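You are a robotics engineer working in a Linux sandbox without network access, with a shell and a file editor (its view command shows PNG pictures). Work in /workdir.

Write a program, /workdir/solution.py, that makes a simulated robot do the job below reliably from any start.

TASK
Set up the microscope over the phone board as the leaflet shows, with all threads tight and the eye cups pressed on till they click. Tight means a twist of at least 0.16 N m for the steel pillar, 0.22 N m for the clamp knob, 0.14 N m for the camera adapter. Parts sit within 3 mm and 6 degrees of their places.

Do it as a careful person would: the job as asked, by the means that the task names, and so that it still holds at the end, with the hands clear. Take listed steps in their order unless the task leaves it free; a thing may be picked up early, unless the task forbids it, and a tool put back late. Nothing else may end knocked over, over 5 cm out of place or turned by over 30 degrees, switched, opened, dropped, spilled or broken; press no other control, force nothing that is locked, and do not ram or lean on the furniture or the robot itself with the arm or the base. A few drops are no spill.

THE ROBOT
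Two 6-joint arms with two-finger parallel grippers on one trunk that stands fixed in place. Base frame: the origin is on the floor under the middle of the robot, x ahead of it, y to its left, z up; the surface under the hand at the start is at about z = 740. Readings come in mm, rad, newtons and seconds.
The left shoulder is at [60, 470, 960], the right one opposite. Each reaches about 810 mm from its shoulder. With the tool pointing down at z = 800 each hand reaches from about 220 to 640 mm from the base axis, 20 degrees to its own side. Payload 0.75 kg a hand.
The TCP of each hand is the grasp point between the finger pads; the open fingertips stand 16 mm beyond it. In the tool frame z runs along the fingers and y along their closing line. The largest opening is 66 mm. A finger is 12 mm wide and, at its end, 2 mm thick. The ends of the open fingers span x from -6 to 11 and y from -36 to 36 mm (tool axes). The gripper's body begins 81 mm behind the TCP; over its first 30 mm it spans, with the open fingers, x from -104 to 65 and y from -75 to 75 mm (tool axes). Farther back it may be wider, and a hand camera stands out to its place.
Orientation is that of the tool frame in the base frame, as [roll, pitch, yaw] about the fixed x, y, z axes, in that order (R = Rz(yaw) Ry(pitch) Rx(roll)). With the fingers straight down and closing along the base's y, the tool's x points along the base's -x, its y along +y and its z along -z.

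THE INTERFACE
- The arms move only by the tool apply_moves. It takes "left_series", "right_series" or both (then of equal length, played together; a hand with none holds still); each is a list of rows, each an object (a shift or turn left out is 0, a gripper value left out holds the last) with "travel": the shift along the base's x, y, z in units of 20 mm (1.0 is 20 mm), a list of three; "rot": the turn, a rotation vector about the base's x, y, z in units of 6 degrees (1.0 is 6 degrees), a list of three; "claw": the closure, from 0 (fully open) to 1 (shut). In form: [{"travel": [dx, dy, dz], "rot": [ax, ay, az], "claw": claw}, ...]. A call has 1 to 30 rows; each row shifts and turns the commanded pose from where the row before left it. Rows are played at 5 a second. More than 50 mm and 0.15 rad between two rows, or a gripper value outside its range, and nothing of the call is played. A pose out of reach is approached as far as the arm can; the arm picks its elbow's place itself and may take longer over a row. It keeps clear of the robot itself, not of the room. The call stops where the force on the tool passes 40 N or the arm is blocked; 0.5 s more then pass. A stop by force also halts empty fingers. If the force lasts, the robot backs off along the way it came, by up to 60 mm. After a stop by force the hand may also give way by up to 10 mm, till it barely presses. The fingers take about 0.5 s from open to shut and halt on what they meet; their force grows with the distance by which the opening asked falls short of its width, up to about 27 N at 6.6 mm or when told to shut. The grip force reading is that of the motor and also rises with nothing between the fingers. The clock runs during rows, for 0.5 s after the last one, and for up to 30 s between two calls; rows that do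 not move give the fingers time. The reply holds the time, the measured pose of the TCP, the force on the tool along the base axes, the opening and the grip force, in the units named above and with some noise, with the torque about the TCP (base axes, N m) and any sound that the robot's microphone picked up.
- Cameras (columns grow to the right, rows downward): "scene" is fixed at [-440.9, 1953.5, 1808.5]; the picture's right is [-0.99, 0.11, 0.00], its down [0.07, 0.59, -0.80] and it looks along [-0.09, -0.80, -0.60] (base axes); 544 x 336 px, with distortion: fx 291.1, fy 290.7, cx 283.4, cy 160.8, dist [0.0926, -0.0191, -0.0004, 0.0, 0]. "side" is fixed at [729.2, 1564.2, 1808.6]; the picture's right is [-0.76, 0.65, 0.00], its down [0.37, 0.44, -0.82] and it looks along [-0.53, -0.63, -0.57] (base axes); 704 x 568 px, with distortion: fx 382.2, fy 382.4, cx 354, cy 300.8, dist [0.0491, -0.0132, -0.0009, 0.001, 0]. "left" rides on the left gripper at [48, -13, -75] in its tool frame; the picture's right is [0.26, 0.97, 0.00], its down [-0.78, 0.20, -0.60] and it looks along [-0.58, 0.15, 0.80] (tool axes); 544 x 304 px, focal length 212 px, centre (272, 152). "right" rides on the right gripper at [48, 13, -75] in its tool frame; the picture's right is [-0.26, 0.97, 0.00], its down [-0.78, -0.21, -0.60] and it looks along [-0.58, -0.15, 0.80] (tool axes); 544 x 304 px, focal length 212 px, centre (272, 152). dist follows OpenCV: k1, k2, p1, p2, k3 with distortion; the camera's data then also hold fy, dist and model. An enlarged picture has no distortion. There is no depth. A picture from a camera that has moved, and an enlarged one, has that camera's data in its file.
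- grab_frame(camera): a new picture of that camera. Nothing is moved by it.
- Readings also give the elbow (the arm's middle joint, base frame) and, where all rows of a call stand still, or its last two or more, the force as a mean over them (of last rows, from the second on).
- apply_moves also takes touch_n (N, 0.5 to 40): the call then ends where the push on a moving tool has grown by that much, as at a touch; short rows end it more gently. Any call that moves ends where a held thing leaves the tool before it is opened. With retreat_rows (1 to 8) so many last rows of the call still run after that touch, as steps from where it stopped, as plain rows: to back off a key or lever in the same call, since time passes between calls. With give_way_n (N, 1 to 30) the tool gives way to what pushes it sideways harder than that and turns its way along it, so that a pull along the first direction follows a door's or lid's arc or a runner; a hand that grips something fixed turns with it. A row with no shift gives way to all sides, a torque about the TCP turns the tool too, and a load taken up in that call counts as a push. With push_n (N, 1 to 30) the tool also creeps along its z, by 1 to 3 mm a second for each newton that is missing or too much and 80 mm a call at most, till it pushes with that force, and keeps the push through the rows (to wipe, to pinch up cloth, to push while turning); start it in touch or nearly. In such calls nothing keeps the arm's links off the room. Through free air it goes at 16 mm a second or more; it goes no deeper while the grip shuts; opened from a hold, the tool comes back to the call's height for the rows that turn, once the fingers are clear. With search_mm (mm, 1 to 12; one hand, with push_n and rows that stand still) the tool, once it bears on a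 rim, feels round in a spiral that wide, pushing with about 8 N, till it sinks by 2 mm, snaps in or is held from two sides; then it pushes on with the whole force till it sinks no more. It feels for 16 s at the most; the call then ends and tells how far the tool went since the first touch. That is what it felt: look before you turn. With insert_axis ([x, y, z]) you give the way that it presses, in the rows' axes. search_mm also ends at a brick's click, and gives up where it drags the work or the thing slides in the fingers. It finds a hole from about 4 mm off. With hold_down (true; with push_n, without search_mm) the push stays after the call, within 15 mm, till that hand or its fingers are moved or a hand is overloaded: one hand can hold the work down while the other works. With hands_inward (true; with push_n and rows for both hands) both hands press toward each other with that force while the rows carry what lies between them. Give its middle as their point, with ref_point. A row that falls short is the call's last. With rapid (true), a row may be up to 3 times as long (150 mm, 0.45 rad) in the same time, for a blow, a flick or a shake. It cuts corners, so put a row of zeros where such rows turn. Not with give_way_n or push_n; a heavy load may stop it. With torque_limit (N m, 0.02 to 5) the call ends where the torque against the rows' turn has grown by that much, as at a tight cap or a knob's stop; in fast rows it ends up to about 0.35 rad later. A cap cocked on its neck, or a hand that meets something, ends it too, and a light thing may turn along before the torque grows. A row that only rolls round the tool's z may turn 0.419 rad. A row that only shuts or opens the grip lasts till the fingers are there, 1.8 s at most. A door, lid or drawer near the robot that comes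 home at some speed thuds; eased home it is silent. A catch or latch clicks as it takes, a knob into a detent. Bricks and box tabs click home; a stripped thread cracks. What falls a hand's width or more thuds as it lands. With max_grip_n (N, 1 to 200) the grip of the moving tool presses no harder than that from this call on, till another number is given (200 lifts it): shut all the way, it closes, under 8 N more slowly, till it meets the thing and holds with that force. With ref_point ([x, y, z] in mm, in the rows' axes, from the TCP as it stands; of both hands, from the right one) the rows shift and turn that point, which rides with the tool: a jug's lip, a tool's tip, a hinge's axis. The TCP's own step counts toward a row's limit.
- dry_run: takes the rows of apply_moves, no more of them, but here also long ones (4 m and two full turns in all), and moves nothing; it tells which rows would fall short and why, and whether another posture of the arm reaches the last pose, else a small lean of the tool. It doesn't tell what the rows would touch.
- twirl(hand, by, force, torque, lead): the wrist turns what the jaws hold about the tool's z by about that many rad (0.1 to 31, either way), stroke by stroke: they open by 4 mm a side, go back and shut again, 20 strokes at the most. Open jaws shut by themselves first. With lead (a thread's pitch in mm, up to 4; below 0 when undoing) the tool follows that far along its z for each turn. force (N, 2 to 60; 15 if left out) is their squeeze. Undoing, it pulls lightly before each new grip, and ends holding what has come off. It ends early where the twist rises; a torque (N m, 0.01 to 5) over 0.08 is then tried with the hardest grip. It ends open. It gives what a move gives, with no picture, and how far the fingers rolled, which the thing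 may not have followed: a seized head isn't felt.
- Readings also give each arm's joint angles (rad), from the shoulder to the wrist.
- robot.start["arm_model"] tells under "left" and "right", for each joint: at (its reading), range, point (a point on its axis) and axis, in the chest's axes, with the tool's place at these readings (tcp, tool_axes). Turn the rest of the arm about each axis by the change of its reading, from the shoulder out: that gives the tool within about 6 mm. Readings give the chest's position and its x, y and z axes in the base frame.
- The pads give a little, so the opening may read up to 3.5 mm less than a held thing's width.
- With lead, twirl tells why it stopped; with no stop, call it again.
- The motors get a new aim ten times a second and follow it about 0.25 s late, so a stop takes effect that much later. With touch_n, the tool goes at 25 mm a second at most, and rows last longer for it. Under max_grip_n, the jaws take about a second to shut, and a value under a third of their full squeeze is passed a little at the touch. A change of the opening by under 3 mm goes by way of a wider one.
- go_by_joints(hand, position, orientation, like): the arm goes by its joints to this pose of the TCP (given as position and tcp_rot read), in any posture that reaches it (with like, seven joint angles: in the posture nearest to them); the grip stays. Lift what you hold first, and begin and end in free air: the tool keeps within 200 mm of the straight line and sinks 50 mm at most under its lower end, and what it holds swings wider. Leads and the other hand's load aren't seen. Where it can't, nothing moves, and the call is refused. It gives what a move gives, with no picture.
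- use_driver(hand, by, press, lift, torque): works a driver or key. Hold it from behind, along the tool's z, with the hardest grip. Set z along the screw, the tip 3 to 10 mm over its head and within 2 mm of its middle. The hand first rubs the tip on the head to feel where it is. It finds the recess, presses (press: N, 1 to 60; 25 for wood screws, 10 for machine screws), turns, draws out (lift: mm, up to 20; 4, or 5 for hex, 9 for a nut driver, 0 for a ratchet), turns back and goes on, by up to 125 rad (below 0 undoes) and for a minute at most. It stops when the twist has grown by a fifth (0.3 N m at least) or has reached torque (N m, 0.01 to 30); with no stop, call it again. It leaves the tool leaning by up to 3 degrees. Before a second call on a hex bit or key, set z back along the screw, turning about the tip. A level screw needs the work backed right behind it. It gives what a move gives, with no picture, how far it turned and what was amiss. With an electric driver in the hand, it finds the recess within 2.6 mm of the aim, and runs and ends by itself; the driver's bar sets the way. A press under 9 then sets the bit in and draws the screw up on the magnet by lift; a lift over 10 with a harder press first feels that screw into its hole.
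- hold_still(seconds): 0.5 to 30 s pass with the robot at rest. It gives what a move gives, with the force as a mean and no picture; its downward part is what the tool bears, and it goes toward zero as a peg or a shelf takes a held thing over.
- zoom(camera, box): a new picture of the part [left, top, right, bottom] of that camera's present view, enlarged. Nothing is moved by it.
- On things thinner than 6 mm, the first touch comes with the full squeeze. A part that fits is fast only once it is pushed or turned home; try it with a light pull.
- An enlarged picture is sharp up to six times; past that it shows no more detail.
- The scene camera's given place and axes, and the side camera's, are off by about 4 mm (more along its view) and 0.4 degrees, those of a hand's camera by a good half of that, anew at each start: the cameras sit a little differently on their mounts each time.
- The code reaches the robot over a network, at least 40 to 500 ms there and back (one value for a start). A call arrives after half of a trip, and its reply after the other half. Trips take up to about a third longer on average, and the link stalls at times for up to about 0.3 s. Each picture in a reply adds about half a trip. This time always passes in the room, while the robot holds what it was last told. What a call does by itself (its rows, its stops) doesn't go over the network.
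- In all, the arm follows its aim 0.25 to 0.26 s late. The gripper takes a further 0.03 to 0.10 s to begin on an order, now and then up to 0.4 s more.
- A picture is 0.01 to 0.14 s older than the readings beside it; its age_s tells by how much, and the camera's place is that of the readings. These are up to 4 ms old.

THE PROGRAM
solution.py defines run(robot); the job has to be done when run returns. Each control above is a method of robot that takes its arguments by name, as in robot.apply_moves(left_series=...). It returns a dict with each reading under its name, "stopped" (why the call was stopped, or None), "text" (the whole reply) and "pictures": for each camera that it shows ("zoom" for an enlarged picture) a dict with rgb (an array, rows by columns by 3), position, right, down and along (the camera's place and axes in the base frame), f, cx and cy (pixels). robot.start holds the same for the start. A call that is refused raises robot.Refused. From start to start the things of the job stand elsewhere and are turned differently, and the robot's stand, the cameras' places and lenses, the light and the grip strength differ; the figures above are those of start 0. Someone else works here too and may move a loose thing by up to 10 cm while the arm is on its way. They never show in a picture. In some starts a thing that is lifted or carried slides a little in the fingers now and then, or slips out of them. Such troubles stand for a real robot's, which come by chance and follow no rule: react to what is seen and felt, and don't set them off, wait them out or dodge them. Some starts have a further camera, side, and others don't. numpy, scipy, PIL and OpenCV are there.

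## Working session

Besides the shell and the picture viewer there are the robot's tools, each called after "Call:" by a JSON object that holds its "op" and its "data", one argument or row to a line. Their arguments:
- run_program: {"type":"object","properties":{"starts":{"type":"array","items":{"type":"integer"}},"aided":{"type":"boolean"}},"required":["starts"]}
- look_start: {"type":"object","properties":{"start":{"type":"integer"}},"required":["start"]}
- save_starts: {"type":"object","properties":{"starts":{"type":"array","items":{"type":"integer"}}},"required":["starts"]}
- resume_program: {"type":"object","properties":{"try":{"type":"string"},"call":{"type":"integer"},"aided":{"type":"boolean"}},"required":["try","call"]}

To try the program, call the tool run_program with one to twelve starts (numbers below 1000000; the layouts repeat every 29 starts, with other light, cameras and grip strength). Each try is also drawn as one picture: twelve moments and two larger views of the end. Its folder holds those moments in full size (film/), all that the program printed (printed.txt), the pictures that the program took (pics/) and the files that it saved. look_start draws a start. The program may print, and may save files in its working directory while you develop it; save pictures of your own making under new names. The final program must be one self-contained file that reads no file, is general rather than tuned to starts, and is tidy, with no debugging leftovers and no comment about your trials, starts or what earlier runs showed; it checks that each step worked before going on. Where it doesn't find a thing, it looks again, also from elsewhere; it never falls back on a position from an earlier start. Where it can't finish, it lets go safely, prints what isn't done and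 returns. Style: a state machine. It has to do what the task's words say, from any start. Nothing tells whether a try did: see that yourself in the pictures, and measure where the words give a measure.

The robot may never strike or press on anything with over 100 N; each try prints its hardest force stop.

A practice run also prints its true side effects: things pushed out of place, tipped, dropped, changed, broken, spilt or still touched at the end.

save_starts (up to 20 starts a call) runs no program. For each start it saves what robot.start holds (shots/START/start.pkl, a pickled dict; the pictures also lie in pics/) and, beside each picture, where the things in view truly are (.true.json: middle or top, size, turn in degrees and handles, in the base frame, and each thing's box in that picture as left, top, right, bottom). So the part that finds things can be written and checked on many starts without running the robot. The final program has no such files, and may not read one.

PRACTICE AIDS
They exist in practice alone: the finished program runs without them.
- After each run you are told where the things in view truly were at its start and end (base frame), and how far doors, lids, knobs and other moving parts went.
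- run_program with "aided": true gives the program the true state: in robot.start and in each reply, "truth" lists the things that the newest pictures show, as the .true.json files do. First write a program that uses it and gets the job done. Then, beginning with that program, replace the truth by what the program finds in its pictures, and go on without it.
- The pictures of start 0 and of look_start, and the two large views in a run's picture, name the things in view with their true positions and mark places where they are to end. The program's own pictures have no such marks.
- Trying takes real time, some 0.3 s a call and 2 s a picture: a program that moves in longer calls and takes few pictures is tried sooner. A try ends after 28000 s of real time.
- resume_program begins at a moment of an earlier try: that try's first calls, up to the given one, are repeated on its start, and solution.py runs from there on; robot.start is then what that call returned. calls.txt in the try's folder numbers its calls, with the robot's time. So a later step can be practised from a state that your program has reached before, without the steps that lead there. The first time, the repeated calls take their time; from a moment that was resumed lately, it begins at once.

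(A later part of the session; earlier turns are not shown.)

```bash
cd /workdir; wc -l src/*; cat src/10_geometry.py src/20_shape.py
```

```text
   117 src/10_geometry.py
   251 src/20_shape.py
   158 src/25_parts.py
   383 src/30_vision.py
   286 src/40_arm.py
   150 src/50_scene.py
    82 src/55_calibration.py
   221 src/60_survey.py
   258 src/70_plan.py
   501 src/80_skills.py
   414 src/90_job.py
  2821 total
import contextlib
import copy
import functools
import itertools
from collections import Counter

import cv2
import numpy as np
from scipy.linalg import block_diag
from scipy.spatial import ConvexHull
from scipy.spatial.transform import Rotation

# --------------------------------------------------------------------------
# Poses (4 x 4, mm) and small pose changes (shift, rotation vector)
# --------------------------------------------------------------------------

DEG = np.pi / 180
EYE = np.eye(4)
UP = np.array([0.0, 0.0, 1.0])
TABLE = 740.0


def unit(v):
    v = np.asarray(v, float)
    return v / np.maximum(np.linalg.norm(v, axis=-1, keepdims=True), 1e-12)


def norm(v):
    return float(np.linalg.norm(v))


def wrap(angle):
    return (angle + np.pi) % (2 * np.pi) - np.pi


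def rotation(vector):
    return cv2.Rodrigues(np.asarray(vector, float))[0]


def rotvec(R):
    return Rotation.from_matrix(R).as_rotvec()


def pose(R=None, p=(0, 0, 0)):
    T = np.eye(4)
    if R is not None:
        T[:3, :3] = R
    T[:3, 3] = p
    return T


def shift(x, y, z):
    return pose(p=(x, y, z))


def turn_x(a):
    c, s = np.cos(a), np.sin(a)
    return np.array([[1, 0, 0, 0], [0, c, -s, 0], [0, s, c, 0], [0, 0, 0, 1.0]])


def turn_y(a):
    c, s = np.cos(a), np.sin(a)
    return np.array([[c, 0, s, 0], [0, 1, 0, 0], [-s, 0, c, 0], [0, 0, 0, 1.0]])


def turn_z(a):
    c, s = np.cos(a), np.sin(a)
    return np.array([[c, -s, 0, 0], [s, c, 0, 0], [0, 0, 1, 0], [0, 0, 0, 1.0]])


def inv(T):
    return pose(T[:3, :3].T, -T[:3, :3].T @ T[:3, 3])


def apply(T, points):
    return np.asarray(points, float) @ T[:3, :3].T + T[:3, 3]


def nudge(delta):
    return pose(rotation(delta[3:]), delta[:3])


def nudges(deltas):
    T = np.tile(EYE, (len(deltas), 1, 1))
    T[:, :3, :3], T[:, :3, 3] = Rotation.from_rotvec(deltas[:, 3:]).as_matrix(), deltas[:, :3]
    return T


def offset(A, B):
    """The small change that takes A to B, in A's own axes."""
    D = inv(A) @ B
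    return np.r_[D[:3, 3], rotvec(D[:3, :3])]


def adjoint(T):
    """Carries a small change from T's own axes to its parent's."""
    R, (x, y, z) = T[:3, :3], T[:3, 3]
    cross = np.array([[0, -z, y], [z, 0, -x], [-y, x, 0]])
    return np.block([[R, cross @ R], [np.zeros((3, 3)), R]])


def between(A, B, t):
    return pose(rotation(t * rotvec(B[:3, :3] @ A[:3, :3].T)) @ A[:3, :3],
                A[:3, 3] + t * (B[:3, 3] - A[:3, 3]))


def angle_between(a, b):
    return float(np.arccos(np.clip(unit(a) @ unit(b), -1, 1)))


def heading(T):
    return float(np.arctan2(T[1, 0], T[0, 0]))


def spread(across, along, tilt, spin):
    """Covariance of a pose: mm across and along its z, degrees of tilt and spin."""
    return np.diag(np.array([across, across, along, tilt * DEG, tilt * DEG, spin * DEG]) ** 2)


# --------------------------------------------------------------------------
# Shapes: edges for the camera fits, solids for hiding and collision tests,
# and coloured surface points for telling the parts apart
# --------------------------------------------------------------------------

SHARP, ROUNDED, AXIS, HOLLOW = range(4)
BLACK, WHITE, METAL, RED, YELLOW, CYAN, BLUE, GREEN, GREY, MIRROR = range(10)


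class Solid:
    """A convex body given by its planes, or a tube round its frame's z."""

    def __init__(self, frame, planes=None, corners=None, tube=None, skin=0.25):
        self.to_local, self.planes, self.tube, self.skin = inv(frame), planes, tube, skin
        if tube:
            radius, _, low, high = tube
            corners = [(radius, 0, low), (-radius, 0, high)]
        corners = apply(frame, corners)
        self.middle = (corners.min(0) + corners.max(0)) / 2
        self.size = np.linalg.norm(corners - self.middle, axis=1).max()

    def distance(self, points):
        p = apply(self.to_local, points)
        if self.planes is not None:
            d = p @ self.planes[:, :3].T - self.planes[:, 3]
            if len(self.planes) == 6:
                return np.linalg.norm(np.maximum(d, 0), axis=-1) + np.minimum(d.max(-1), 0)
            return d.max(-1)
        radius, bore, low, high = self.tube
        r = np.hypot(p[..., 0], p[..., 1])
        a = np.maximum(r - radius, bore - r) if bore else r - radius
        b = np.maximum(low - p[..., 2], p[..., 2] - high)
        return np.hypot(np.maximum(a, 0), np.maximum(b, 0)) + np.minimum(np.maximum(a, b), 0)

    def hides(self, eye, points, margin):
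        """Which lines of sight pass through this solid grown by the margin."""
        grow = margin - self.skin
        o = apply(self.to_local, eye)
        d = apply(self.to_local, points) - o
        if self.planes is not None:
            planes = self.planes
        else:
            planes = np.array([[0, 0, 1, self.tube[3]], [0, 0, -1, -self.tube[2]]], float)
        rate = d @ planes[:, :3].T
        rate = np.where(np.abs(rate) < 1e-9, 1e-9, rate)
        t = (planes[:, 3] + grow - planes[:, :3] @ o) / rate
        first = np.maximum(np.where(rate < 0, t, 0).max(1), 0)
        last = np.minimum(np.where(rate > 0, t, 1).min(1), 1 - max(grow, 0) * 2 / np.linalg.norm(d, axis=1))
        if self.tube is None:
            return first < last
        a = np.maximum(d[:, 0] ** 2 + d[:, 1] ** 2, 1e-9)
        mid = -(d[:, :2] @ o[:2]) / a
        miss = o[:2] @ o[:2] - a * mid ** 2
        half = np.sqrt(np.maximum((self.tube[0] + grow) ** 2 - miss, 0) / a)
        first, last = np.maximum(first, mid - half), np.minimum(last, mid + half)
        if not self.tube[1]:
            return first < last
        half = np.sqrt(np.maximum((self.tube[1] - grow) ** 2 - miss, 0) / a)
        return (first < last) & ((first < mid - half) | (last > mid + half))


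class Shape:
    def __init__(self, step=1.5):
        self.step, self.solids, self._edges, self._skin = step, [], [], []

    def edge(self, frame, points, tangent, n1, n2, radius, kind, weight):
        points = np.atleast_2d(points)
        if weight:
            ones = np.ones((len(points), 1))
            vectors = [(v * ones) @ frame[:3, :3].T for v in (tangent, n1, n2)]
            self._edges.append(np.hstack([apply(frame, points), *vectors,
                                          np.reshape(radius, (-1, 1)) * ones, kind * ones, weight * ones]))

    def paint(self, frame, points, normal, colour, area):
        points = np.atleast_2d(points)
        ones = np.ones((len(points), 1))
        self._skin.append(np.hstack([apply(frame, points), (normal * ones) @ frame[:3, :3].T, colour * ones,
                                     area / len(points) * ones]))

    def stations(self, length, step=None, inset=0.0):
        count = max(1, int(round(length / (step or self.step) + 0.237)))
        return (inset + (np.arange(count) + 0.5) / count * (1 - 2 * inset))[:, None]

    def circle(self, radius, step=None):
        count = 4 * max(2, int(round(radius * 1.57 / (step or self.step) + 0.237)))
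        a = (np.arange(count) + 0.5) * 2 * np.pi / count
        return np.c_[np.cos(a), np.sin(a), 0 * a]

    def line(self, frame, a, b, n1, n2, radius=0.0, kind=SHARP, weight=1.0):
        a, b = np.asarray(a, float), np.asarray(b, float)
        self.edge(frame, a + (b - a) * self.stations(norm(b - a), inset=0.04), unit(b - a),
                  unit(n1), unit(n2), radius, kind, weight)

    def lathe(self, steps, frame=EYE, bore=0.0, floor=None, weight=1.0, foot=0.4):
        """A turned body from (radius, low, high, colour, low fillet, high fillet) steps."""
        steps = [tuple(s) + (0.0,) * (6 - len(s)) for s in steps]
        for i, (r, low, high, colour, *fillets) in enumerate(steps):
            below = steps[i - 1][0] if i else 0.0
            above = steps[i + 1][0] if i + 1 < len(steps) else 0.0
            for z, sign, other, f in ((low, -1, below, fillets[0]), (high, 1, above, fillets[1])):
                out = self.circle(r)
                along = np.cross(UP, out)
                if other < r:
                    w = weight * (foot if i == 0 and sign < 0 else 1)
                    self.edge(frame, out * (r - f) + UP * (z - sign * f), along, out, sign * UP, f,
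                              ROUNDED if f else SHARP, w)
                    inner = max(other, bore)
                    rings = inner + self.stations(r - inner, 4.0)[:, 0] * (r - inner)
                    for ring in rings:
                        self.paint(frame, self.circle(ring, 4.0) * ring + UP * z, sign * UP, colour,
                                   2 * np.pi * ring * (r - inner) / len(rings))
                elif other == r and sign > 0:
                    self.edge(frame, out * r + UP * z, along, out, out, 0, SHARP, weight)
                elif other > r and colour != steps[i + sign][3]:
                    self.edge(frame, out * r + UP * z, along, out, -sign * UP, 0, HOLLOW, weight * 0.5)
            if high - low - sum(fillets) > 1.4:
                self.line(frame, UP * (low + fillets[0]), UP * (high - fillets[1]), UP, UP, r, AXIS, weight)
            out, levels = self.circle(r, 4.0), low + self.stations(high - low, 4.0)[:, 0] * (high - low)
            for z in levels:
                band = 2 * np.pi * (high - low) / len(levels)
                self.paint(frame, out * r + UP * z, out, MIRROR if colour == METAL else colour, band * r)
                if bore and z > max(steps[-1][2] - 1.5 * bore, -np.inf if floor is None else floor):
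                    self.paint(frame, out * bore + UP * z, -out, colour, band * bore)
            skin = 0.25 + 0.3 * max(fillets)
            if bore and floor is not None and low < floor:
                self.solids.append(Solid(frame, tube=(r, 0, low, min(floor, high)), skin=skin))
                low = floor
            if low < high:
                self.solids.append(Solid(frame, tube=(r, bore, low, high), skin=skin))
        if bore:
            out = self.circle(bore)
            along = np.cross(UP, out)
            self.edge(frame, out * bore + UP * steps[-1][2], along, -out, UP, 0, SHARP, weight)
            if floor is None:
                self.edge(frame, out * bore + UP * steps[0][1], along, -out, -UP, 0, SHARP, weight * foot)
        return self

    def mark(self, frame, radius, z, colour=None, weight=1.0):
        """A round patch of another colour on a flat face."""
        out = self.circle(radius)
        self.edge(frame, out * radius + UP * z, np.cross(UP, out), UP, UP, 0, SHARP, weight)
        if colour is not None:
            for rows in self._skin:
                local = apply(inv(frame), rows[:, :3])
                rows[(np.hypot(local[:, 0], local[:, 1]) < radius) & (abs(local[:, 2] - z) < 0.1), 6] = colour
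        return self

    def box(self, low, high, colour, frame=EYE, corner=0.0, fillet=0.0, weight=1.0, foot=0.4, hidden=()):
        """A block whose upright edges are rounded by `corner`, the others by `fillet`."""
        low, high = np.array(low, float), np.array(high, float)
        middle, half = (low + high) / 2, (high - low) / 2
        frame = frame @ pose(p=middle)
        corner = max(corner, fillet)
        kind = ROUNDED if fillet else SHARP
        planes = [np.r_[s * np.eye(3)[k], half[k]] for k in range(3) for s in (1, -1)]
        for side in range(4):
            T = frame @ turn_z(side * np.pi / 2)
            a, b, c = half[side % 2], half[1 - side % 2], half[2]
            for sign, w in ((1, weight), (-1, weight * foot)):
                z = sign * (c - fillet)
                if side not in hidden:
                    self.line(T, (a - fillet, corner - b, z), (a - fillet, b - corner, z), (1, 0, 0), sign * UP,
                              fillet, kind, w)
                if corner > 2.5:
                    out = self.circle(corner)
                    out = out[:len(out) // 4]
                    self.edge(T, out * (corner - fillet) + (a - corner, b - corner, z), np.cross(UP, out), out,
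                              sign * UP, fillet, kind, w)
            if c - fillet > 1.6 and side not in hidden and (side + 1) % 4 not in hidden:
                self.line(T, (a - corner, b - corner, fillet - c), (a - corner, b - corner, c - fillet),
                          (1, 0, 0), (0, 1, 0), corner, ROUNDED if corner else SHARP, weight)
            if corner > 1:
                n = turn_z((side + 0.5) * np.pi / 2)[:3, 0]
                planes.append(np.r_[n, (a + b - 2 * corner) * 0.7071 + corner * 0.93])
        gap = max(4.0, half.max() / 10)
        for k, sign in itertools.product(range(3), (1, -1)):
            axes = [[sign * half[k]] if j == k else (self.stations(2 * half[j], gap)[:, 0] * 2 - 1) * half[j]
                    for j in range(3)]
            self.paint(frame, list(itertools.product(*axes)), sign * np.eye(3)[k], colour,
                       4 * half.prod() / half[k])
        self.solids.append(Solid(frame, np.array(planes), [-half, half], skin=0.25 + 0.3 * fillet))
        return self

    def hull(self, corners, colour, frame=EYE, fillet=0.0, weight=0.0):
        """The convex body round some corners, grown by `fillet`."""
        corners = np.asarray(corners, float)
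        equations = ConvexHull(corners).equations * (1, 1, 1, -1)
        planes = equations[np.sort(np.unique(equations.round(4) + 0.0, axis=0, return_index=True)[1])]
        touching = abs(planes[:, :3] @ corners.T - planes[:, 3:]) < 0.01
        for i, j in itertools.combinations(range(len(corners)), 2):
            faces = planes[touching[:, i] & touching[:, j], :3]
            if weight and len(faces) == 2:
                self.line(frame, corners[i], corners[j], *faces, fillet, ROUNDED if fillet else SHARP, weight)
        for plane, face in zip(planes, touching):
            middle = corners[face].mean(0)
            points = np.vstack([middle, (2 * corners[face] + middle) / 3, (corners[face] + 2 * middle) / 3])
            area = ConvexHull(np.vstack([corners[face], corners[face] + plane[:3]])).volume
            self.paint(frame, points + fillet * plane[:3], plane[:3], colour, area)
        planes = np.vstack([planes, planes[:1]]) if len(planes) == 6 else planes
        self.solids.append(Solid(frame, planes + (0, 0, 0, fillet), corners, skin=0.25 + 0.5 * fillet))
        self.solids[-1].size += 2 * fillet
        return self

    def done(self):
        self.edges = np.vstack(self._edges) if self._edges else np.zeros((0, 15))
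        skin = np.vstack(self._skin)
        lifted = skin[:, :3] + 0.4 * skin[:, 3:6]
        self.skin = skin[self.distance(lifted) > 0]
        areas = np.cumsum(self.skin[:, 7])
        self.patches = self.skin[np.searchsorted(areas, (np.arange(200) + 0.5) / 200 * areas[-1])]
        self.patches[:, 7] = areas[-1] / 200
        self.low, self.high = skin[:, :3].min(0), skin[:, :3].max(0)
        self.middle = (self.low + self.high) / 2
        self.size = np.linalg.norm(skin[:, :3] - self.middle, axis=1).max() + 2
        return self

    def distance(self, points):
        return np.min([s.distance(points) for s in self.solids], axis=0)

    def hides(self, eye, points, margin=0.0):
        hidden = np.zeros(len(points), bool)
        rays = unit(points - eye)
        for s in self.solids:
            to = s.middle - eye
            near = ~hidden & (to @ to - (rays @ to) ** 2 < (s.size + margin) ** 2)
            if near.any():
                hidden[near] = s.hides(eye, points[near], margin)
        return hidden

    def outline(self, eye):
        """Points, tangents and weights of the edges that face an eye (all in the shape's axes),
        and the way that each leads out of the body's silhouette (zero on inner edges)."""
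        axis = self.edges[self.edges[:, 13] == AXIS]
        flipped = axis * np.r_[1, 1, 1, -1, -1, -1, np.ones(9)]
        rows = np.vstack([self.edges, flipped])
        p, t, n1, n2, radius, kind = rows[:, :3], rows[:, 3:6], rows[:, 6:9], rows[:, 9:12], rows[:, 12], rows[:, 13]
        view = p - eye
        flat = view - t * (view * t).sum(1, keepdims=True)
        reach = np.linalg.norm(flat, axis=1)
        side = unit(np.cross(t, flat))
        side *= np.where((kind != AXIS) & ((side * (n1 + n2)).sum(1) < 0), -1, 1)[:, None]
        sine = np.minimum(radius / np.maximum(reach, 1e-6), 0.99)[:, None]
        points = p + radius[:, None] * (side * np.sqrt(1 - sine ** 2) - unit(flat) * sine)
        view = unit(points - eye)
        f1, f2 = -(view * n1).sum(1), -(view * n2).sum(1)
        rim = (kind == AXIS) | ((f1 * f2 < 0) & (kind != HOLLOW))
        crease = (np.minimum(f1, f2) > 0.06) & ((kind == SHARP) | (kind == HOLLOW))
        keep = (rim | crease) & (reach > 0.25 * np.linalg.norm(p - eye, axis=1))
        return points[keep], t[keep], rows[keep, 14], (side * rim[:, None])[keep], np.flatnonzero(keep)
```

```bash
cd /workdir; cat src/25_parts.py src/30_vision.py
```

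```text
# --------------------------------------------------------------------------
# The kit. Each part's frame is at the foot of its axis, turned as the
# leaflet shows it built in, with the operator toward -x.
# --------------------------------------------------------------------------

PLATE, STAGE_X, STUD_X, SOCKET_Y, SOCKET_FLOOR = 18.0, -15.0, 75.0, 66.0, 18.7
RING_X, PORT_X = -90.0, 12.4
TUBES = [shift(-42.6, y, 119.4) @ turn_y(-35 * DEG) for y in (31.2, -31.2)]
LAMP_HEAD = shift(0, 0, 69.3) @ turn_y(125 * DEG)


def add_rims(shape, frame, x, y, width, height, length, colour, weight):
    for side in (frame, frame @ turn_z(np.pi)):
        shape.box((-x - width, y, 0), (x + width, y + width, height), colour, side, weight=weight, foot=1)
        for edge in (-x - width, x):
            shape.box((edge, y - length, 0), (edge + width, y, height), colour, side, weight=weight, foot=1,
                      hidden=(1,))


def add_socket(shape, frame, outer, inner, height, colour):
    shape.box((-outer, -outer, 0), (outer, outer, height), colour, frame, foot=1)
    shape.solids.pop()
    for side in range(4):
        T = frame @ turn_z(side * np.pi / 2)
        shape.hull(list(itertools.product((inner, outer), (-outer, outer), (0, height))), colour, T)


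def base_shape():
    s = Shape(2.0).box((-107.5, -85, 0), (107.5, 85, PLATE), WHITE, corner=14, fillet=2, foot=0.2)
    add_rims(s, shift(STAGE_X, 0, PLATE), 28.7, 44.8, 3.0, 3.0, 22.6, BLACK, 0.6)
    for y in (SOCKET_Y, -SOCKET_Y):
        add_socket(s, shift(STAGE_X, y, PLATE), 9.1, 5.2, 16.0, BLACK)
    return s.lathe([(5, PLATE, PLATE + 11.7, METAL, 0, 1), (3.9, PLATE + 11.7, PLATE + 14.2, METAL)], shift(STUD_X, 0, 0), weight=0.5)


def mat_shape():
    s = Shape().box((-28, -44, 0), (28, 44, 8), CYAN, corner=3.8, fillet=0.6, foot=0.6)
    add_rims(s, shift(0, 0, 8), 13.6, 29.6, 2.0, 1.2, 13, CYAN, 0.15)
    return s


def board_shape():
    s = Shape(1.2).box((-13, -29, 0), (13, 29, 3.2), GREEN, corner=1.5, foot=0.8)
    s.box((-11, 3.1, 3.2), (11, 25.3, 4.6), METAL, foot=1)
    return s.box((-6, -14, 3.2), (6, -2, 4.2), BLACK, weight=0.6)


def lamp_shape():
    s = Shape(1.0).box((-5, -5, 0), (5, 5, 19.3), METAL, fillet=0.2, foot=1)
    s.lathe([(6.9, 19.3, 67, BLACK)], foot=1).lathe([(10, -8.7, 17.4, BLACK, 4.5, 0.5)], LAMP_HEAD, foot=1)
    return s.mark(LAMP_HEAD, 8.5, 17.4, WHITE)


def arm_shape():
    s = Shape().lathe([(18, 0, 40, WHITE)], bore=10.2).lathe([(33.1, 0, 18, WHITE)], shift(RING_X, 0, 0), bore=25.1)
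    s.box((-56, -16, 0), (-13, 16, 38), WHITE, fillet=2, weight=0.6)
    s.box((-64, -12, 0), (-55, 12, 17.9), WHITE, weight=0)
    for side in (1, -1):
        s.lathe([(15, 20, 34.7, BLACK, 1, 1)], shift(-37, 0, 20) @ turn_x(side * np.pi / 2), foot=1)
    return s


def head_shape():
    s = Shape().lathe([(24.8, 0, 44, BLACK, 2, 0), (29, 44, 52, WHITE)])
    s.hull([(x, side * y, z) for side in (1, -1) for x, y, z in (
        (26.5, 24, 55), (26.5, 24, 92.4), (-10, 24, 92.4), (-10, 24, 55), (-19.6, 14, 55), (-19.6, 14, 92.4))],
        WHITE, fillet=3.6, weight=0.3)
    s.lathe([(12.9, 96, 110, BLACK), (5, 110, 115.7, METAL), (3.9, 115.7, 118.2, METAL)], shift(PORT_X, 0, 0))
    for tube in TUBES:
        s.lathe([(16, -59.5, -23.8, WHITE, 2, 0), (14.45, -23.8, 0, BLACK)], tube, bore=11.8, floor=-23)
    return s


def holder_shape():
    s = Shape(2.0).box((-20, -50, 0), (20, 50, 4), GREY, fillet=0.5)
    for y in (30, -30):
        add_socket(s, shift(0, y, 4), 9, 5.4, 14, GREY)
    return s


def leaflet_shape():
    return Shape(6.0).box((0, -210, 0), (4, 210, 297), WHITE, turn_y(27.5 * DEG), foot=1)


SHAPES = {name: shape.done() for name, shape in {
    "base": base_shape(),
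    "stage mat": mat_shape(),
    "phone board": board_shape(),
    "spot lamp": lamp_shape(),
    "steel pillar": Shape().lathe([(20, 0, 8, METAL), (14, 8, 95.3, METAL), (9.95, 95.3, 159.3, METAL, 0, 1.3),
                                   (3.9, 159.3, 170.3, METAL), (3.1, 170.3, 173, METAL)]),
    "red collar": Shape(1.2).lathe([(18, 0, 25, RED)], bore=10.3),
    "focus arm": arm_shape(),
    "brass washer": Shape(1.2).lathe([(16, 0, 5, YELLOW)], bore=4.7),
    "clamp knob": Shape(1.2).lathe([(9.8, 0, 10.2, BLACK), (19.8, 10.2, 22, BLACK, 1.3, 1.3)]),
    "microscope head": head_shape(),
    "camera adapter": Shape(1.2).lathe([(15, 0, 34, METAL)], bore=11.8, floor=14),
    "blue camera": Shape(1.2).lathe([(11.6, 0, 19, METAL, 2.5), (19, 19, 54, BLUE, 2, 2)]).mark(EYE, 14, 54, BLACK),
    "eyepiece": Shape(1.2).lathe([(11.6, 0, 21.5, METAL, 2.7), (15, 21.5, 35.7, BLACK, 1), (15, 35.7, 37.9, WHITE),
                                  (15, 37.9, 44, BLACK, 0, 0.5), (12.9, 44, 50, BLACK, 0, 1)]).mark(EYE, 9, 50, BLUE),
    "eye cup": Shape(1.2).lathe([(16.55, 0, 9, BLACK), (18, 9, 16, BLACK)], bore=13.25),
    "board rest": Shape(2.0).box((-30, -40, 0), (30, 40, 5.2), WHITE, corner=6, fillet=0.7).box(
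        (-7, -20, 5.2), (7, 20, 12), BLACK, weight=0.5),
    "lamp holder": holder_shape(),
    "leaflet": leaflet_shape(),
}.items()}
PLAY = {"stage mat": spread(0.5, 0.2, 0.2, 0.8), "phone board": spread(0.8, 0.3, 0.3, 1.5),
        "spot lamp": spread(0.3, 0.3, 1, 1.5), "focus arm": spread(0.25, 0.3, 0.35, 1.5),
        "brass washer": spread(0.9, 0.3, 0.4, 0.01), "microscope head": spread(0.3, 0.4, 0.4, 2)}
SWIVELS = ("focus arm", "microscope head")
WEIGHTS = {"steel pillar": 7.5, "focus arm": 2.0, "microscope head": 4.0, "blue camera": 0.8}


# --------------------------------------------------------------------------
# The gripper, in the tool frame
# --------------------------------------------------------------------------

OPEN, TIP = 66.0, 16.0
FINGER_SECTIONS = [(TIP, -1.3, 8.6, 0, 1.3), (-16, -12.3, 14.9, 2.8, 15.9), (-42, -21, 21, 5.1, 24),
                   (-48, -21, 29, 6, 23), (-58, -21, 29.5, 7, 23), (-81, -21, 22, 8, 21)]


def finger_shape(side):
    """The +y or -y finger when shut, from its cross-sections (z, x from, x to, y from, y to).
    Only the three edges of its end that a camera sees against the table are kept."""
    s = Shape(1.0)
    for sections, weight in ((FINGER_SECTIONS[:2], 1), (FINGER_SECTIONS[1:3], 0), (FINGER_SECTIONS[2:], 0)):
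        s.hull([(x, side * y, z) for z, *spans in sections for x in spans[:2] for y in spans[2:]], BLACK, weight=weight)
    edges = s.done().edges
    x, y, z = ((edges[:, 6:9] + edges[:, 9:12]) * (1, side, 1)).T
    s.edges = edges[(edges[:, 2] > -15.5) & (((y < -0.5) & ((z > 0.7) | (x < -0.5))) | ((y > 0.5) & (x > 0.5)))]
    return s


FINGERS = {side: finger_shape(side) for side in (1, -1)}


def finger_bodies(tool, opening):
    return [Body(shape, tool @ shift(0, side * opening / 2, 0), margin=1.0) for side, shape in FINGERS.items()]


def finger_balls():
    """Balls (x, y, z, radius) that fill the +y finger when shut."""
    balls, sections = [], np.array(FINGER_SECTIONS[::-1])
    for z in (14.8, 11.5, 7, 1, -6, -14, -24, -36, -50, -68):
        low, high, inner, outer = (np.interp(z, sections[:, 0], column) for column in sections.T[1:])
        radius = (outer - inner) / 2 + 0.2
        count = max(2, int((high - low) / (2 * radius + 2) + 0.8))
        balls += [(x, inner + radius, z, radius) for x in np.linspace(low + 0.8 * radius, high - 0.8 * radius, count)]
    return np.array(balls)


FINGER_BALLS = finger_balls()
PALM_BALLS = np.array([(x, y, -96, 21) for x in (-10, 12) for y in np.linspace(-60, 60, 7)]
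                      + [(0, 0, -125, 33), (0, 0, -160, 37), (-45, 0, -135, 25), (-80, 0, -122, 33)], float)
FOREARM_BALLS = np.array([(0, 0, z, 45) for z in np.linspace(0, 300, 7)])


# --------------------------------------------------------------------------
# Pictures, and fitting shapes to their edges
# --------------------------------------------------------------------------

BINS = 8

# How the materials look beside the table top, on a log scale:
# (share, brightness, redness, blueness, and the spread of each).
TABLE_LOOK = [(0.85, 0, 0, 0, 0.15, 0.04, 0.035), (0.15, -0.45, 0.02, 0, 0.3, 0.05, 0.04)]
LOOKS = {
    BLACK: [(0.6, -0.8, 0.25, 0.1, 0.4, 0.07, 0.06), (0.4, -1.1, 0.1, 0.03, 0.3, 0.09, 0.06)],
    WHITE: [(0.65, 0.48, 0.27, 0.07, 0.17, 0.06, 0.06), (0.35, -0.1, 0.2, 0.06, 0.35, 0.08, 0.06)],
    METAL: [(0.4, -0.42, 0.04, 0.02, 0.22, 0.07, 0.05), (0.6, 0.05, 0.24, 0.1, 0.45, 0.08, 0.06)],
    RED: [(1.0, -0.7, 1.15, -0.03, 0.35, 0.3, 0.15)],
    YELLOW: [(1.0, 0.2, 0.27, -0.5, 0.35, 0.15, 0.22)],
    CYAN: [(1.0, 0.0, -0.52, 0.3, 0.25, 0.2, 0.09)],
    BLUE: [(1.0, -0.55, -0.3, 0.6, 0.35, 0.2, 0.2)],
    GREEN: [(0.7, -0.35, 0.1, -0.02, 0.25, 0.08, 0.07), (0.3, -0.2, 0.22, 0.02, 0.45, 0.1, 0.1)],
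    GREY: [(1.0, -0.1, 0.25, 0.1, 0.3, 0.06, 0.05)],
    MIRROR: [(0.35, -0.05, 0, 0, 0.15, 0.04, 0.035), (0.4, -0.35, 0.04, 0.02, 0.22, 0.06, 0.05),
             (0.25, 0.05, 0.2, 0.08, 0.45, 0.08, 0.06)],
}


def density(tones, look):
    return sum(row[0] / np.prod(row[4:]) * np.exp(-0.5 * (((tones - row[1:4]) / row[4:]) ** 2).sum(-1))
               for row in np.array(look, np.float32))


class Picture:
    """One picture with its lens. `T` is the camera's pose (x right, y down, z along), and
    `blockers` are the bodies that ride with the camera, given in its axes. `tint` is the
    table's redness and blueness in this camera."""

    def __init__(self, data, T, blockers=(), tint=None):
        self.rgb, self.T, self.blockers, self.tint = data["rgb"], T, list(blockers), tint
        self.f, self.centre = float(data["f"]), np.array([data["cx"], data["cy"]], float) - 0.5
        self.height, self.width = self.rgb.shape[:2]
        self._fields = {}

    def relief(self):
        """The picture's slopes along x and y, and the factor that gives them in units of its noise."""
        image = self.rgb.astype(np.float32)
        grey = image.mean(2, keepdims=True)
        gx, gy = self.slopes(cv2.GaussianBlur(grey + 1.5 * cv2.GaussianBlur(image - grey, (0, 0), 0.7), (0, 0), 0.9))
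        boost = 60 / (cv2.GaussianBlur(grey, (0, 0), 1.5) + 22)
        noise = max(0.35, float(np.percentile(np.sqrt((gx[::3, ::3] ** 2).mean(2)) * boost[::3, ::3], 45)))
        return gx, gy, boost / noise, noise

    def tones(self):
        """Brightness, redness and blueness on a log scale, at half size."""
        v = np.log(cv2.resize(self.rgb.astype(np.float32), None, fx=0.5, fy=0.5, interpolation=cv2.INTER_AREA) + 8)
        return np.stack([v.mean(-1), v[..., 0] - v[..., 1], v[..., 2] - v[..., 1]], -1)

    def clear(self):
        """Which half-size pixels the fingers leave free."""
        rays = self.rays(4)
        free = self.in_sight(self.T[:3, 3] + 500 * rays.reshape(-1, 3), [], None).reshape(rays.shape[:2])
        return cv2.resize(cv2.erode(free.astype(np.uint8), np.ones((3, 3))), self.tones.shape[1::-1]) > 0

    def table_tint(self):
        """The commonest redness and blueness among the pixels that look down at the table."""
        tints = self.tones[self.clear & (self.rays(2)[..., 2] < -0.7)][::7, 1:]
        some = tints[::max(1, len(tints) // 200)]
        near = np.linalg.norm(some[:, None] - tints, axis=2) < 0.06
        colourful = np.minimum(np.linalg.norm(some, axis=1), 0.2) ** 2
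        return np.median(tints[near[np.argmax(near.sum(1) * colourful)]], axis=0)

    def odds(self):
        """For each material and, last, for the table: the log odds at each half-size pixel
        against the background."""
        tones, tint = self.tones[self.clear], self.tint
        for reach in (0.12, 0.08, 0.06):
            table = tones[np.linalg.norm(tones[:, 1:] - tint, axis=1) < reach]
            table = table if len(table) > 300 else tones * (1, 0, 0) + np.r_[0, self.tint]
            tint = np.median(table[:, 1:], axis=0)
        tones = self.tones - np.r_[np.percentile(table[:, 0], 60), tint].astype(np.float32)
        materials = np.array([density(tones, look) for look in [LOOKS[k] for k in range(len(LOOKS))] + [TABLE_LOOK]])
        background = 0.7 * materials[-1] + 0.3 * materials[:-1].mean(0) + 0.05
        odds = np.minimum(np.log(0.12 + 0.88 * (materials + 0.02) / background), 2.2) * self.clear
        return np.pad(odds, ((0, 0), (1, 1), (1, 1))).astype(np.float32)

    def likeness(self, shape, poses, odds=None):
        """For each pose, the evidence from the colours that the shape is there (per pixel of
        a plain picture)."""
        odds = self.odds if odds is None else odds
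        T = (inv(self.T) @ poses).astype(np.float32)
        patches = shape.patches.astype(np.float32)
        x = T[:, :3, :3] @ patches[:, :3].T + T[:, :3, 3:]
        depth = np.maximum(x[:, 2], 20)
        area = np.maximum(-(T[:, :3, :3] @ patches[:, 3:6].T * x).sum(1), 0) * patches[:, 7] / depth ** 3
        u, v = (np.clip((self.f * x[:, k] / depth + self.centre[k] + 0.5) / 2 + 1, 0, odds.shape[2 - k] - 1).astype(int)
                for k in (0, 1))
        return (odds[patches[:, 6].astype(int), v, u] * area * (x[:, 2] > 20)).sum(1) * 200 ** 2

    def forget(self):
        """Frees the memory that the edge fits took."""
        self._fields = {}
        self.__dict__.pop("relief", None)

    @staticmethod
    def slopes(image):
        return (cv2.Sobel(image, cv2.CV_32F, 1, 0, scale=0.125), cv2.Sobel(image, cv2.CV_32F, 0, 1, scale=0.125))

    def project(self, points):
        """Pixels of points given in the camera's axes."""
        return self.f * points[..., :2] / np.maximum(points[..., 2:], 1.0) + self.centre

    def pixels(self, points):
        """Pixels of points given in the base frame."""
        return self.project(apply(inv(self.T), points))

    def rays(self, step):
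        """Lines of sight (base axes) through the middles of cells of so many pixels."""
        v, u = np.mgrid[:self.height // step, :self.width // step]
        flat = ((np.stack([u, v], -1) + 0.5) * step - 0.5 - self.centre) / self.f
        return unit(np.concatenate([flat, np.ones(u.shape + (1,))], -1)) @ self.T[:3, :3].T

    def inside(self, pixels, border=2):
        return ((pixels > border) & (pixels + border < (self.width - 1, self.height - 1))).all(-1)

    def sample(self, image, pixels):
        flat = pixels.reshape(len(pixels), -1, 2).astype(np.float32)
        out = cv2.remap(image, flat[..., 0], flat[..., 1], cv2.INTER_LINEAR, borderMode=cv2.BORDER_REPLICATE)
        return out.reshape(pixels.shape[:-1] + (-1,))

    def field(self, scale):
        """For each edge direction, how near each pixel of the shrunk picture is to such an edge."""
        if scale not in self._fields:
            tone = np.log(self.rgb.astype(np.float32) + 22) * 60
            small = cv2.resize(tone, None, fx=1 / scale, fy=1 / scale, interpolation=cv2.INTER_AREA)
            gx, gy = self.slopes(cv2.GaussianBlur(1.5 * small - 0.5 * small.mean(2, keepdims=True), (0, 0), 0.8))
            xx, yy, xy = (gx * gx).mean(2), (gy * gy).mean(2), (gx * gy).mean(2)
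            angle = 0.5 * np.arctan2(2 * xy, xx - yy)
            power = np.sqrt(xx + yy)
            v, u = np.mgrid[:len(small), :small.shape[1]].astype(np.float32)
            ridge = np.ones(power.shape, bool)
            for sign in (1, -1):
                ridge &= power >= cv2.remap(power, u + sign * np.cos(angle), v + sign * np.sin(angle),
                                            cv2.INTER_LINEAR, borderMode=cv2.BORDER_REPLICATE)
            strength = ridge * power ** 2 / (power ** 2 + (4 * self.relief[3]) ** 2)
            planes = []
            for k in range(BINS):
                plane = (strength * np.cos(angle - k * np.pi / BINS) ** 12).astype(np.float32)
                near = np.minimum(cv2.GaussianBlur(plane, (0, 0), 1.3) * 3.3, 1)
                planes.append(near - 0.6 * cv2.GaussianBlur(near, (0, 0), 5))
            self._fields[scale] = np.array(planes)
        return self._fields[scale]

    def crossings(self, pixels, normals, reach):
        """The edges met along each normal: their distances and how clear they are."""
        s = np.arange(-reach - 1, reach + 2, dtype=float)
        tangents = normals[:, ::-1] * (1, -1)
        grid = (pixels[:, None, None] + s[:, None, None] * normals[:, None, None]
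                + np.arange(-3, 4, 1.5)[:, None] * tangents[:, None, None])
        gx, gy = (self.sample(slope, grid).mean(2) for slope in self.relief[:2])
        nx, ny = normals[:, 0, None, None], normals[:, 1, None, None]
        across = np.sqrt(((gx * nx + gy * ny) ** 2).mean(2))
        along = ((gx * ny - gy * nx) ** 2).mean(2)[:, 1:-1]
        a, b, c = across[:, :-2], across[:, 1:-1], across[:, 2:]
        peak = (b >= a) & (b > c) & self.inside(grid[:, 1:-1, 2], 1)
        place = s[1:-1] + np.clip(0.5 * (c - a) / np.maximum(2 * b - a - c, 1e-6), -0.5, 0.5)
        power = b * self.sample(self.relief[2], grid[:, 1:-1, 2])[..., 0]
        clear = peak * power ** 3 / (power ** 3 + 2.6 ** 3) * (b ** 2 / (b ** 2 + 4 * along + 1e-9)) ** 2
        clear *= 0.6 + 0.4 * power / (power + 12)
        best = np.argsort(-clear, axis=1)[:, :5]
        return np.take_along_axis(place, best, 1), np.take_along_axis(clear, best, 1)

    def in_sight(self, points, bodies, own):
        """Which points (base frame) no body hides from the camera."""
        eye = self.T[:3, 3]
        free = np.ones(len(points), bool)
        rays = unit(points - eye)
        for body in list(bodies) + [Body(b.shape, self.T @ b.T, b.margin) for b in self.blockers]:
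            to = body.middle - eye
            near = free & (to @ to - np.maximum(rays @ to, 0) ** 2 < (body.shape.size + 3) ** 2)
            if near.any():
                back = inv(body.T)
                margin = 0.0 if body is own else body.margin
                free[near] = ~body.shape.hides(apply(back, eye), apply(back, points[near]), margin)
        return free

    def outline(self, body, bodies):
        """The body's visible edge points: camera-frame points, pixels, normals, weights."""
        T = inv(self.T) @ body.T
        p, t, w, out, index = body.shape.outline(inv(T)[:3, 3])
        x = apply(T, p)
        pixels = self.project(x)
        keep = (x[:, 2] > 15) & self.inside(pixels, 4)
        keep[keep] = self.in_sight(apply(body.T, p[keep]), bodies, body)
        x, pixels = x[keep], pixels[keep]
        along = self.project(x + t[keep] @ T[:3, :3].T) - pixels
        length = np.linalg.norm(along, axis=1)
        w = w[keep] * np.minimum(length * body.shape.step / 6, 1)
        return x, pixels, unit(along[:, ::-1] * (1, -1)), w, index[keep]


class Body:
    """A shape at a pose."""

    def __init__(self, shape, T, margin=0.0):
        self.shape, self.T, self.margin = shape, T, margin

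    @property
    def middle(self):
        return apply(self.T, self.shape.middle)

    def corners(self, margin=0.0):
        return apply(self.T, list(itertools.product(*zip(self.shape.low - margin, self.shape.high + margin))))


class Unknown:
    """A pose that a fit may change, with the bodies, cameras and other unknowns that ride on it."""

    def __init__(self, T, cov, riders):
        self.T, self.start, self.info = T, T, np.linalg.inv(cov)
        self.cov, self.riders, self.children = cov, riders, []

    def place(self, T):
        move, self.T = T @ np.linalg.inv(self.T), T
        for rider in self.riders + self.children:
            rider.T = move @ rider.T
        for child in self.children:
            child.start = move @ child.start

    def carries(self, thing):
        return thing in self.riders


class Fit:
    """Moves the unknown poses till the bodies' edges lie on the pictures' edges."""

    def __init__(self, pictures, bodies, unknowns, others=()):
        self.pictures, self.bodies, self.unknowns = pictures, bodies, unknowns
        self.solids = list(bodies) + [b for b in others if not any(b is a for a in bodies)]
        self.support = {}

    def traces(self, only=None):
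        """For each body in each picture: its edge points and how their pixels follow the unknowns."""
        for picture, body in itertools.product(self.pictures, self.bodies):
            signs = [u.carries(body) - u.carries(picture) for u in self.unknowns]
            if not any(signs) or (only is not None and not signs[only]):
                continue
            x, pixels, normals, weights, index = picture.outline(body, self.solids)
            if len(x) < 3:
                continue
            lens = np.zeros((len(x), 2, 3))
            lens[:, 0, 0] = lens[:, 1, 1] = picture.f / x[:, 2]
            lens[:, :, 2] = -picture.f * x[:, :2] / x[:, 2:] ** 2
            flow = np.zeros((len(x), 2, 6 * len(signs)))
            for k, (unknown, sign) in enumerate(zip(self.unknowns, signs)):
                if sign:
                    T = inv(picture.T) @ unknown.T
                    rows = lens @ T[:3, :3]
                    local = apply(inv(T), x)[:, None]
                    flow[:, :, 6 * k:6 * k + 6] = sign * np.concatenate([rows, np.cross(local, rows)], 2)
            yield picture, body, pixels, normals, weights, flow, index

    def glance(self, k, rounds=10):
        """Brings a very unsure pose near by the colours alone."""
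        unknown, rng = self.unknowns[k], np.random.default_rng(0)
        root, mean, scatter = np.linalg.cholesky(unknown.cov), np.zeros(6), 1.7 * np.eye(6)
        for _ in range(rounds):
            z = rng.multivariate_normal(mean, scatter, 1200)
            moves = unknown.T @ nudges(z @ root.T) @ inv(unknown.T)
            score = np.zeros(len(z))
            for picture, body in itertools.product(self.pictures, self.bodies):
                if unknown.carries(body) != unknown.carries(picture):
                    way = moves if unknown.carries(body) else np.linalg.inv(moves)
                    score += picture.likeness(body.shape, way @ body.T)
            best = z[np.argsort(0.002 * abs(score.max()) * (z ** 2).sum(1) - score)[:60]]
            mean, scatter = best.mean(0), 1.5 * np.cov(best.T) + 1e-5 * np.eye(6)
        unknown.place(unknown.T @ nudge(root @ mean))
        unknown.cov = root @ (4 * scatter + 0.003 * np.eye(6)) @ root.T

    def search(self, k, keep=1):
        """Tries many poses within one unknown's spread and returns the best few that differ."""
        unknown, rng = self.unknowns[k], np.random.default_rng(0)
        traces = [(p, px, n, w, flow[:, :, 6 * k:6 * k + 6]) for p, _, px, n, w, flow, _ in self.traces(k)]
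        if not traces:
            return [unknown.T]
        every = max(1, sum(len(t[1]) for t in traces) // 220)
        traces = [(p, px[::every], n[::every], w[::every], flow[::every]) for p, px, n, w, flow in traces]
        root = np.linalg.cholesky(unknown.cov)
        across = np.vstack([np.einsum("nk,nkj->nj", n, flow) for _, _, n, _, flow in traces]) @ root
        _, gain, axes = np.linalg.svd(across / np.sqrt(len(across)), full_matrices=False)
        if gain[0] < 0.8:
            return [unknown.T]

        def score(z, scale):
            total = -0.012 * np.maximum((z ** 2).sum(1) - 6, 0) * sum(t[3].sum() for t in traces) / 6
            delta = (z @ axes @ root.T).astype(np.float32)
            for picture, pixels, normals, weights, flow in traces:
                field = picture.field(scale)
                moved = pixels[..., None].astype(np.float32) + flow.astype(np.float32) @ delta.T
                u, v = ((moved + 0.5) / scale).astype(int).transpose(1, 0, 2)
                bins = np.round(np.arctan2(normals[:, 1], normals[:, 0]) / np.pi * BINS).astype(int) % BINS
                there = (u >= 0) & (v >= 0) & (u < field.shape[2]) & (v < field.shape[1])
                total += weights @ (field[bins[:, None], v * there, u * there] * there)
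            return total

        scale = next(s for s in (1, 2, 3, 4, 6) if s == 6 or np.prod(np.maximum(gain * 2.2 / s, 1)) < 2500)
        z = rng.normal(size=(3000, len(gain))) * np.where(gain > 0.7 * scale, 1.25, 0.3)
        z[0] = 0
        while True:
            for size in (1.2, 0.6):
                z = self.distinct(z, score(z, scale), gain / scale, 8)
                step = np.minimum(size * scale / gain, 0.7)
                z = np.vstack([z, np.repeat(z, 70, 0) + rng.normal(size=(70 * len(z), len(gain))) * step])
            if scale == 1:
                break
            scale //= 2
        z = self.distinct(z, score(z, 1), gain / 1.5, keep)
        return [unknown.T @ nudge(root @ axes.T @ row) for row in z]

    @staticmethod
    def distinct(z, scores, gain, count):
        z, chosen = z[np.argsort(-scores)], []
        while len(z) and len(chosen) < count:
            chosen.append(z[0])
            z = z[np.linalg.norm((z - z[0]) * gain, axis=1) > 1.5]
        return np.array(chosen)

    def refine(self, widths=(3.0, 1.8, 1.1, 0.8)):
        """Gauss-Newton on softly chosen edges; returns the evidence for the result."""
        size = 6 * len(self.unknowns)
        prior = block_diag(*[u.info for u in self.unknowns])
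        for width in widths:
            self.rows = []
            for picture, body, pixels, normals, weights, flow, index in self.traces():
                places, clear = picture.crossings(pixels, normals, int(2.5 * width + 2))
                self.rows.append((picture, body, np.einsum("nk,nkj->nj", normals, flow), places, clear, weights,
                                  pixels, normals, index))
            self.support = {}
            if not self.rows:
                return -np.inf
            J, places, clear, weights = (np.concatenate([r[k] for r in self.rows]) for k in (2, 3, 4, 5))
            away = np.concatenate([offset(u.start, u.T) for u in self.unknowns])
            delta = np.zeros(size)
            for _ in range(5):
                gaps = places - (J @ delta)[:, None]
                match = clear * np.exp(-0.5 * (gaps / width) ** 2)
                found = match.sum(1)
                trust = weights * found / (found + 0.25) * 0.25 / width ** 2
                gap = (match * gaps).sum(1) / (found + 1e-9)
                seen = (J.T * trust) @ J
                delta += np.linalg.solve(seen + prior, J.T @ (trust * gap) - prior @ (away + delta))
            for k, unknown in enumerate(self.unknowns):
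                unknown.place(unknown.T @ nudge(delta[6 * k:6 * k + 6]))
        self.cov, self.seen = np.linalg.inv(seen + prior), seen
        hit = np.minimum((clear * np.exp(-0.5 * (gaps / 1.2) ** 2)).max(1) / 0.7, 1)
        ends = np.cumsum([len(r[5]) for r in self.rows])
        for row, hits in zip(self.rows, np.split(hit, ends[:-1])):
            got, total = self.support.get(id(row[1]), (0.0, 0.0))
            self.support[id(row[1])] = (got + hits @ row[5], total + row[5].sum())
        away = away + delta
        self.surprise = float(np.sqrt(away @ prior @ away))
        return float((hit - 0.3) @ weights) - 0.5 * self.surprise ** 2

    def run(self, tries=3):
        """Searches each unknown in turn, then refines all of them together."""
        best = -np.inf
        for k, unknown in enumerate(self.unknowns):
            before, results = [u.T for u in self.unknowns], []
            for T in self.search(k, tries):
                for u, old in zip(self.unknowns, before):
                    u.place(old)
                unknown.place(T)
                alone = Fit(self.pictures, self.bodies, [unknown], self.solids)
                results.append((alone.refine((2.5, 1.2)), unknown.T))
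            unknown.place(max(results, key=lambda r: r[0])[1])
        return max(best, self.refine((1.8, 1.1, 0.8)))

    def share(self, *bodies):
        """The share of the bodies' expected edges that the pictures show."""
        got, total = np.sum([self.support.get(id(body), (0.0, 0.0)) for body in bodies], axis=0)
        return got / (total + 3)
```

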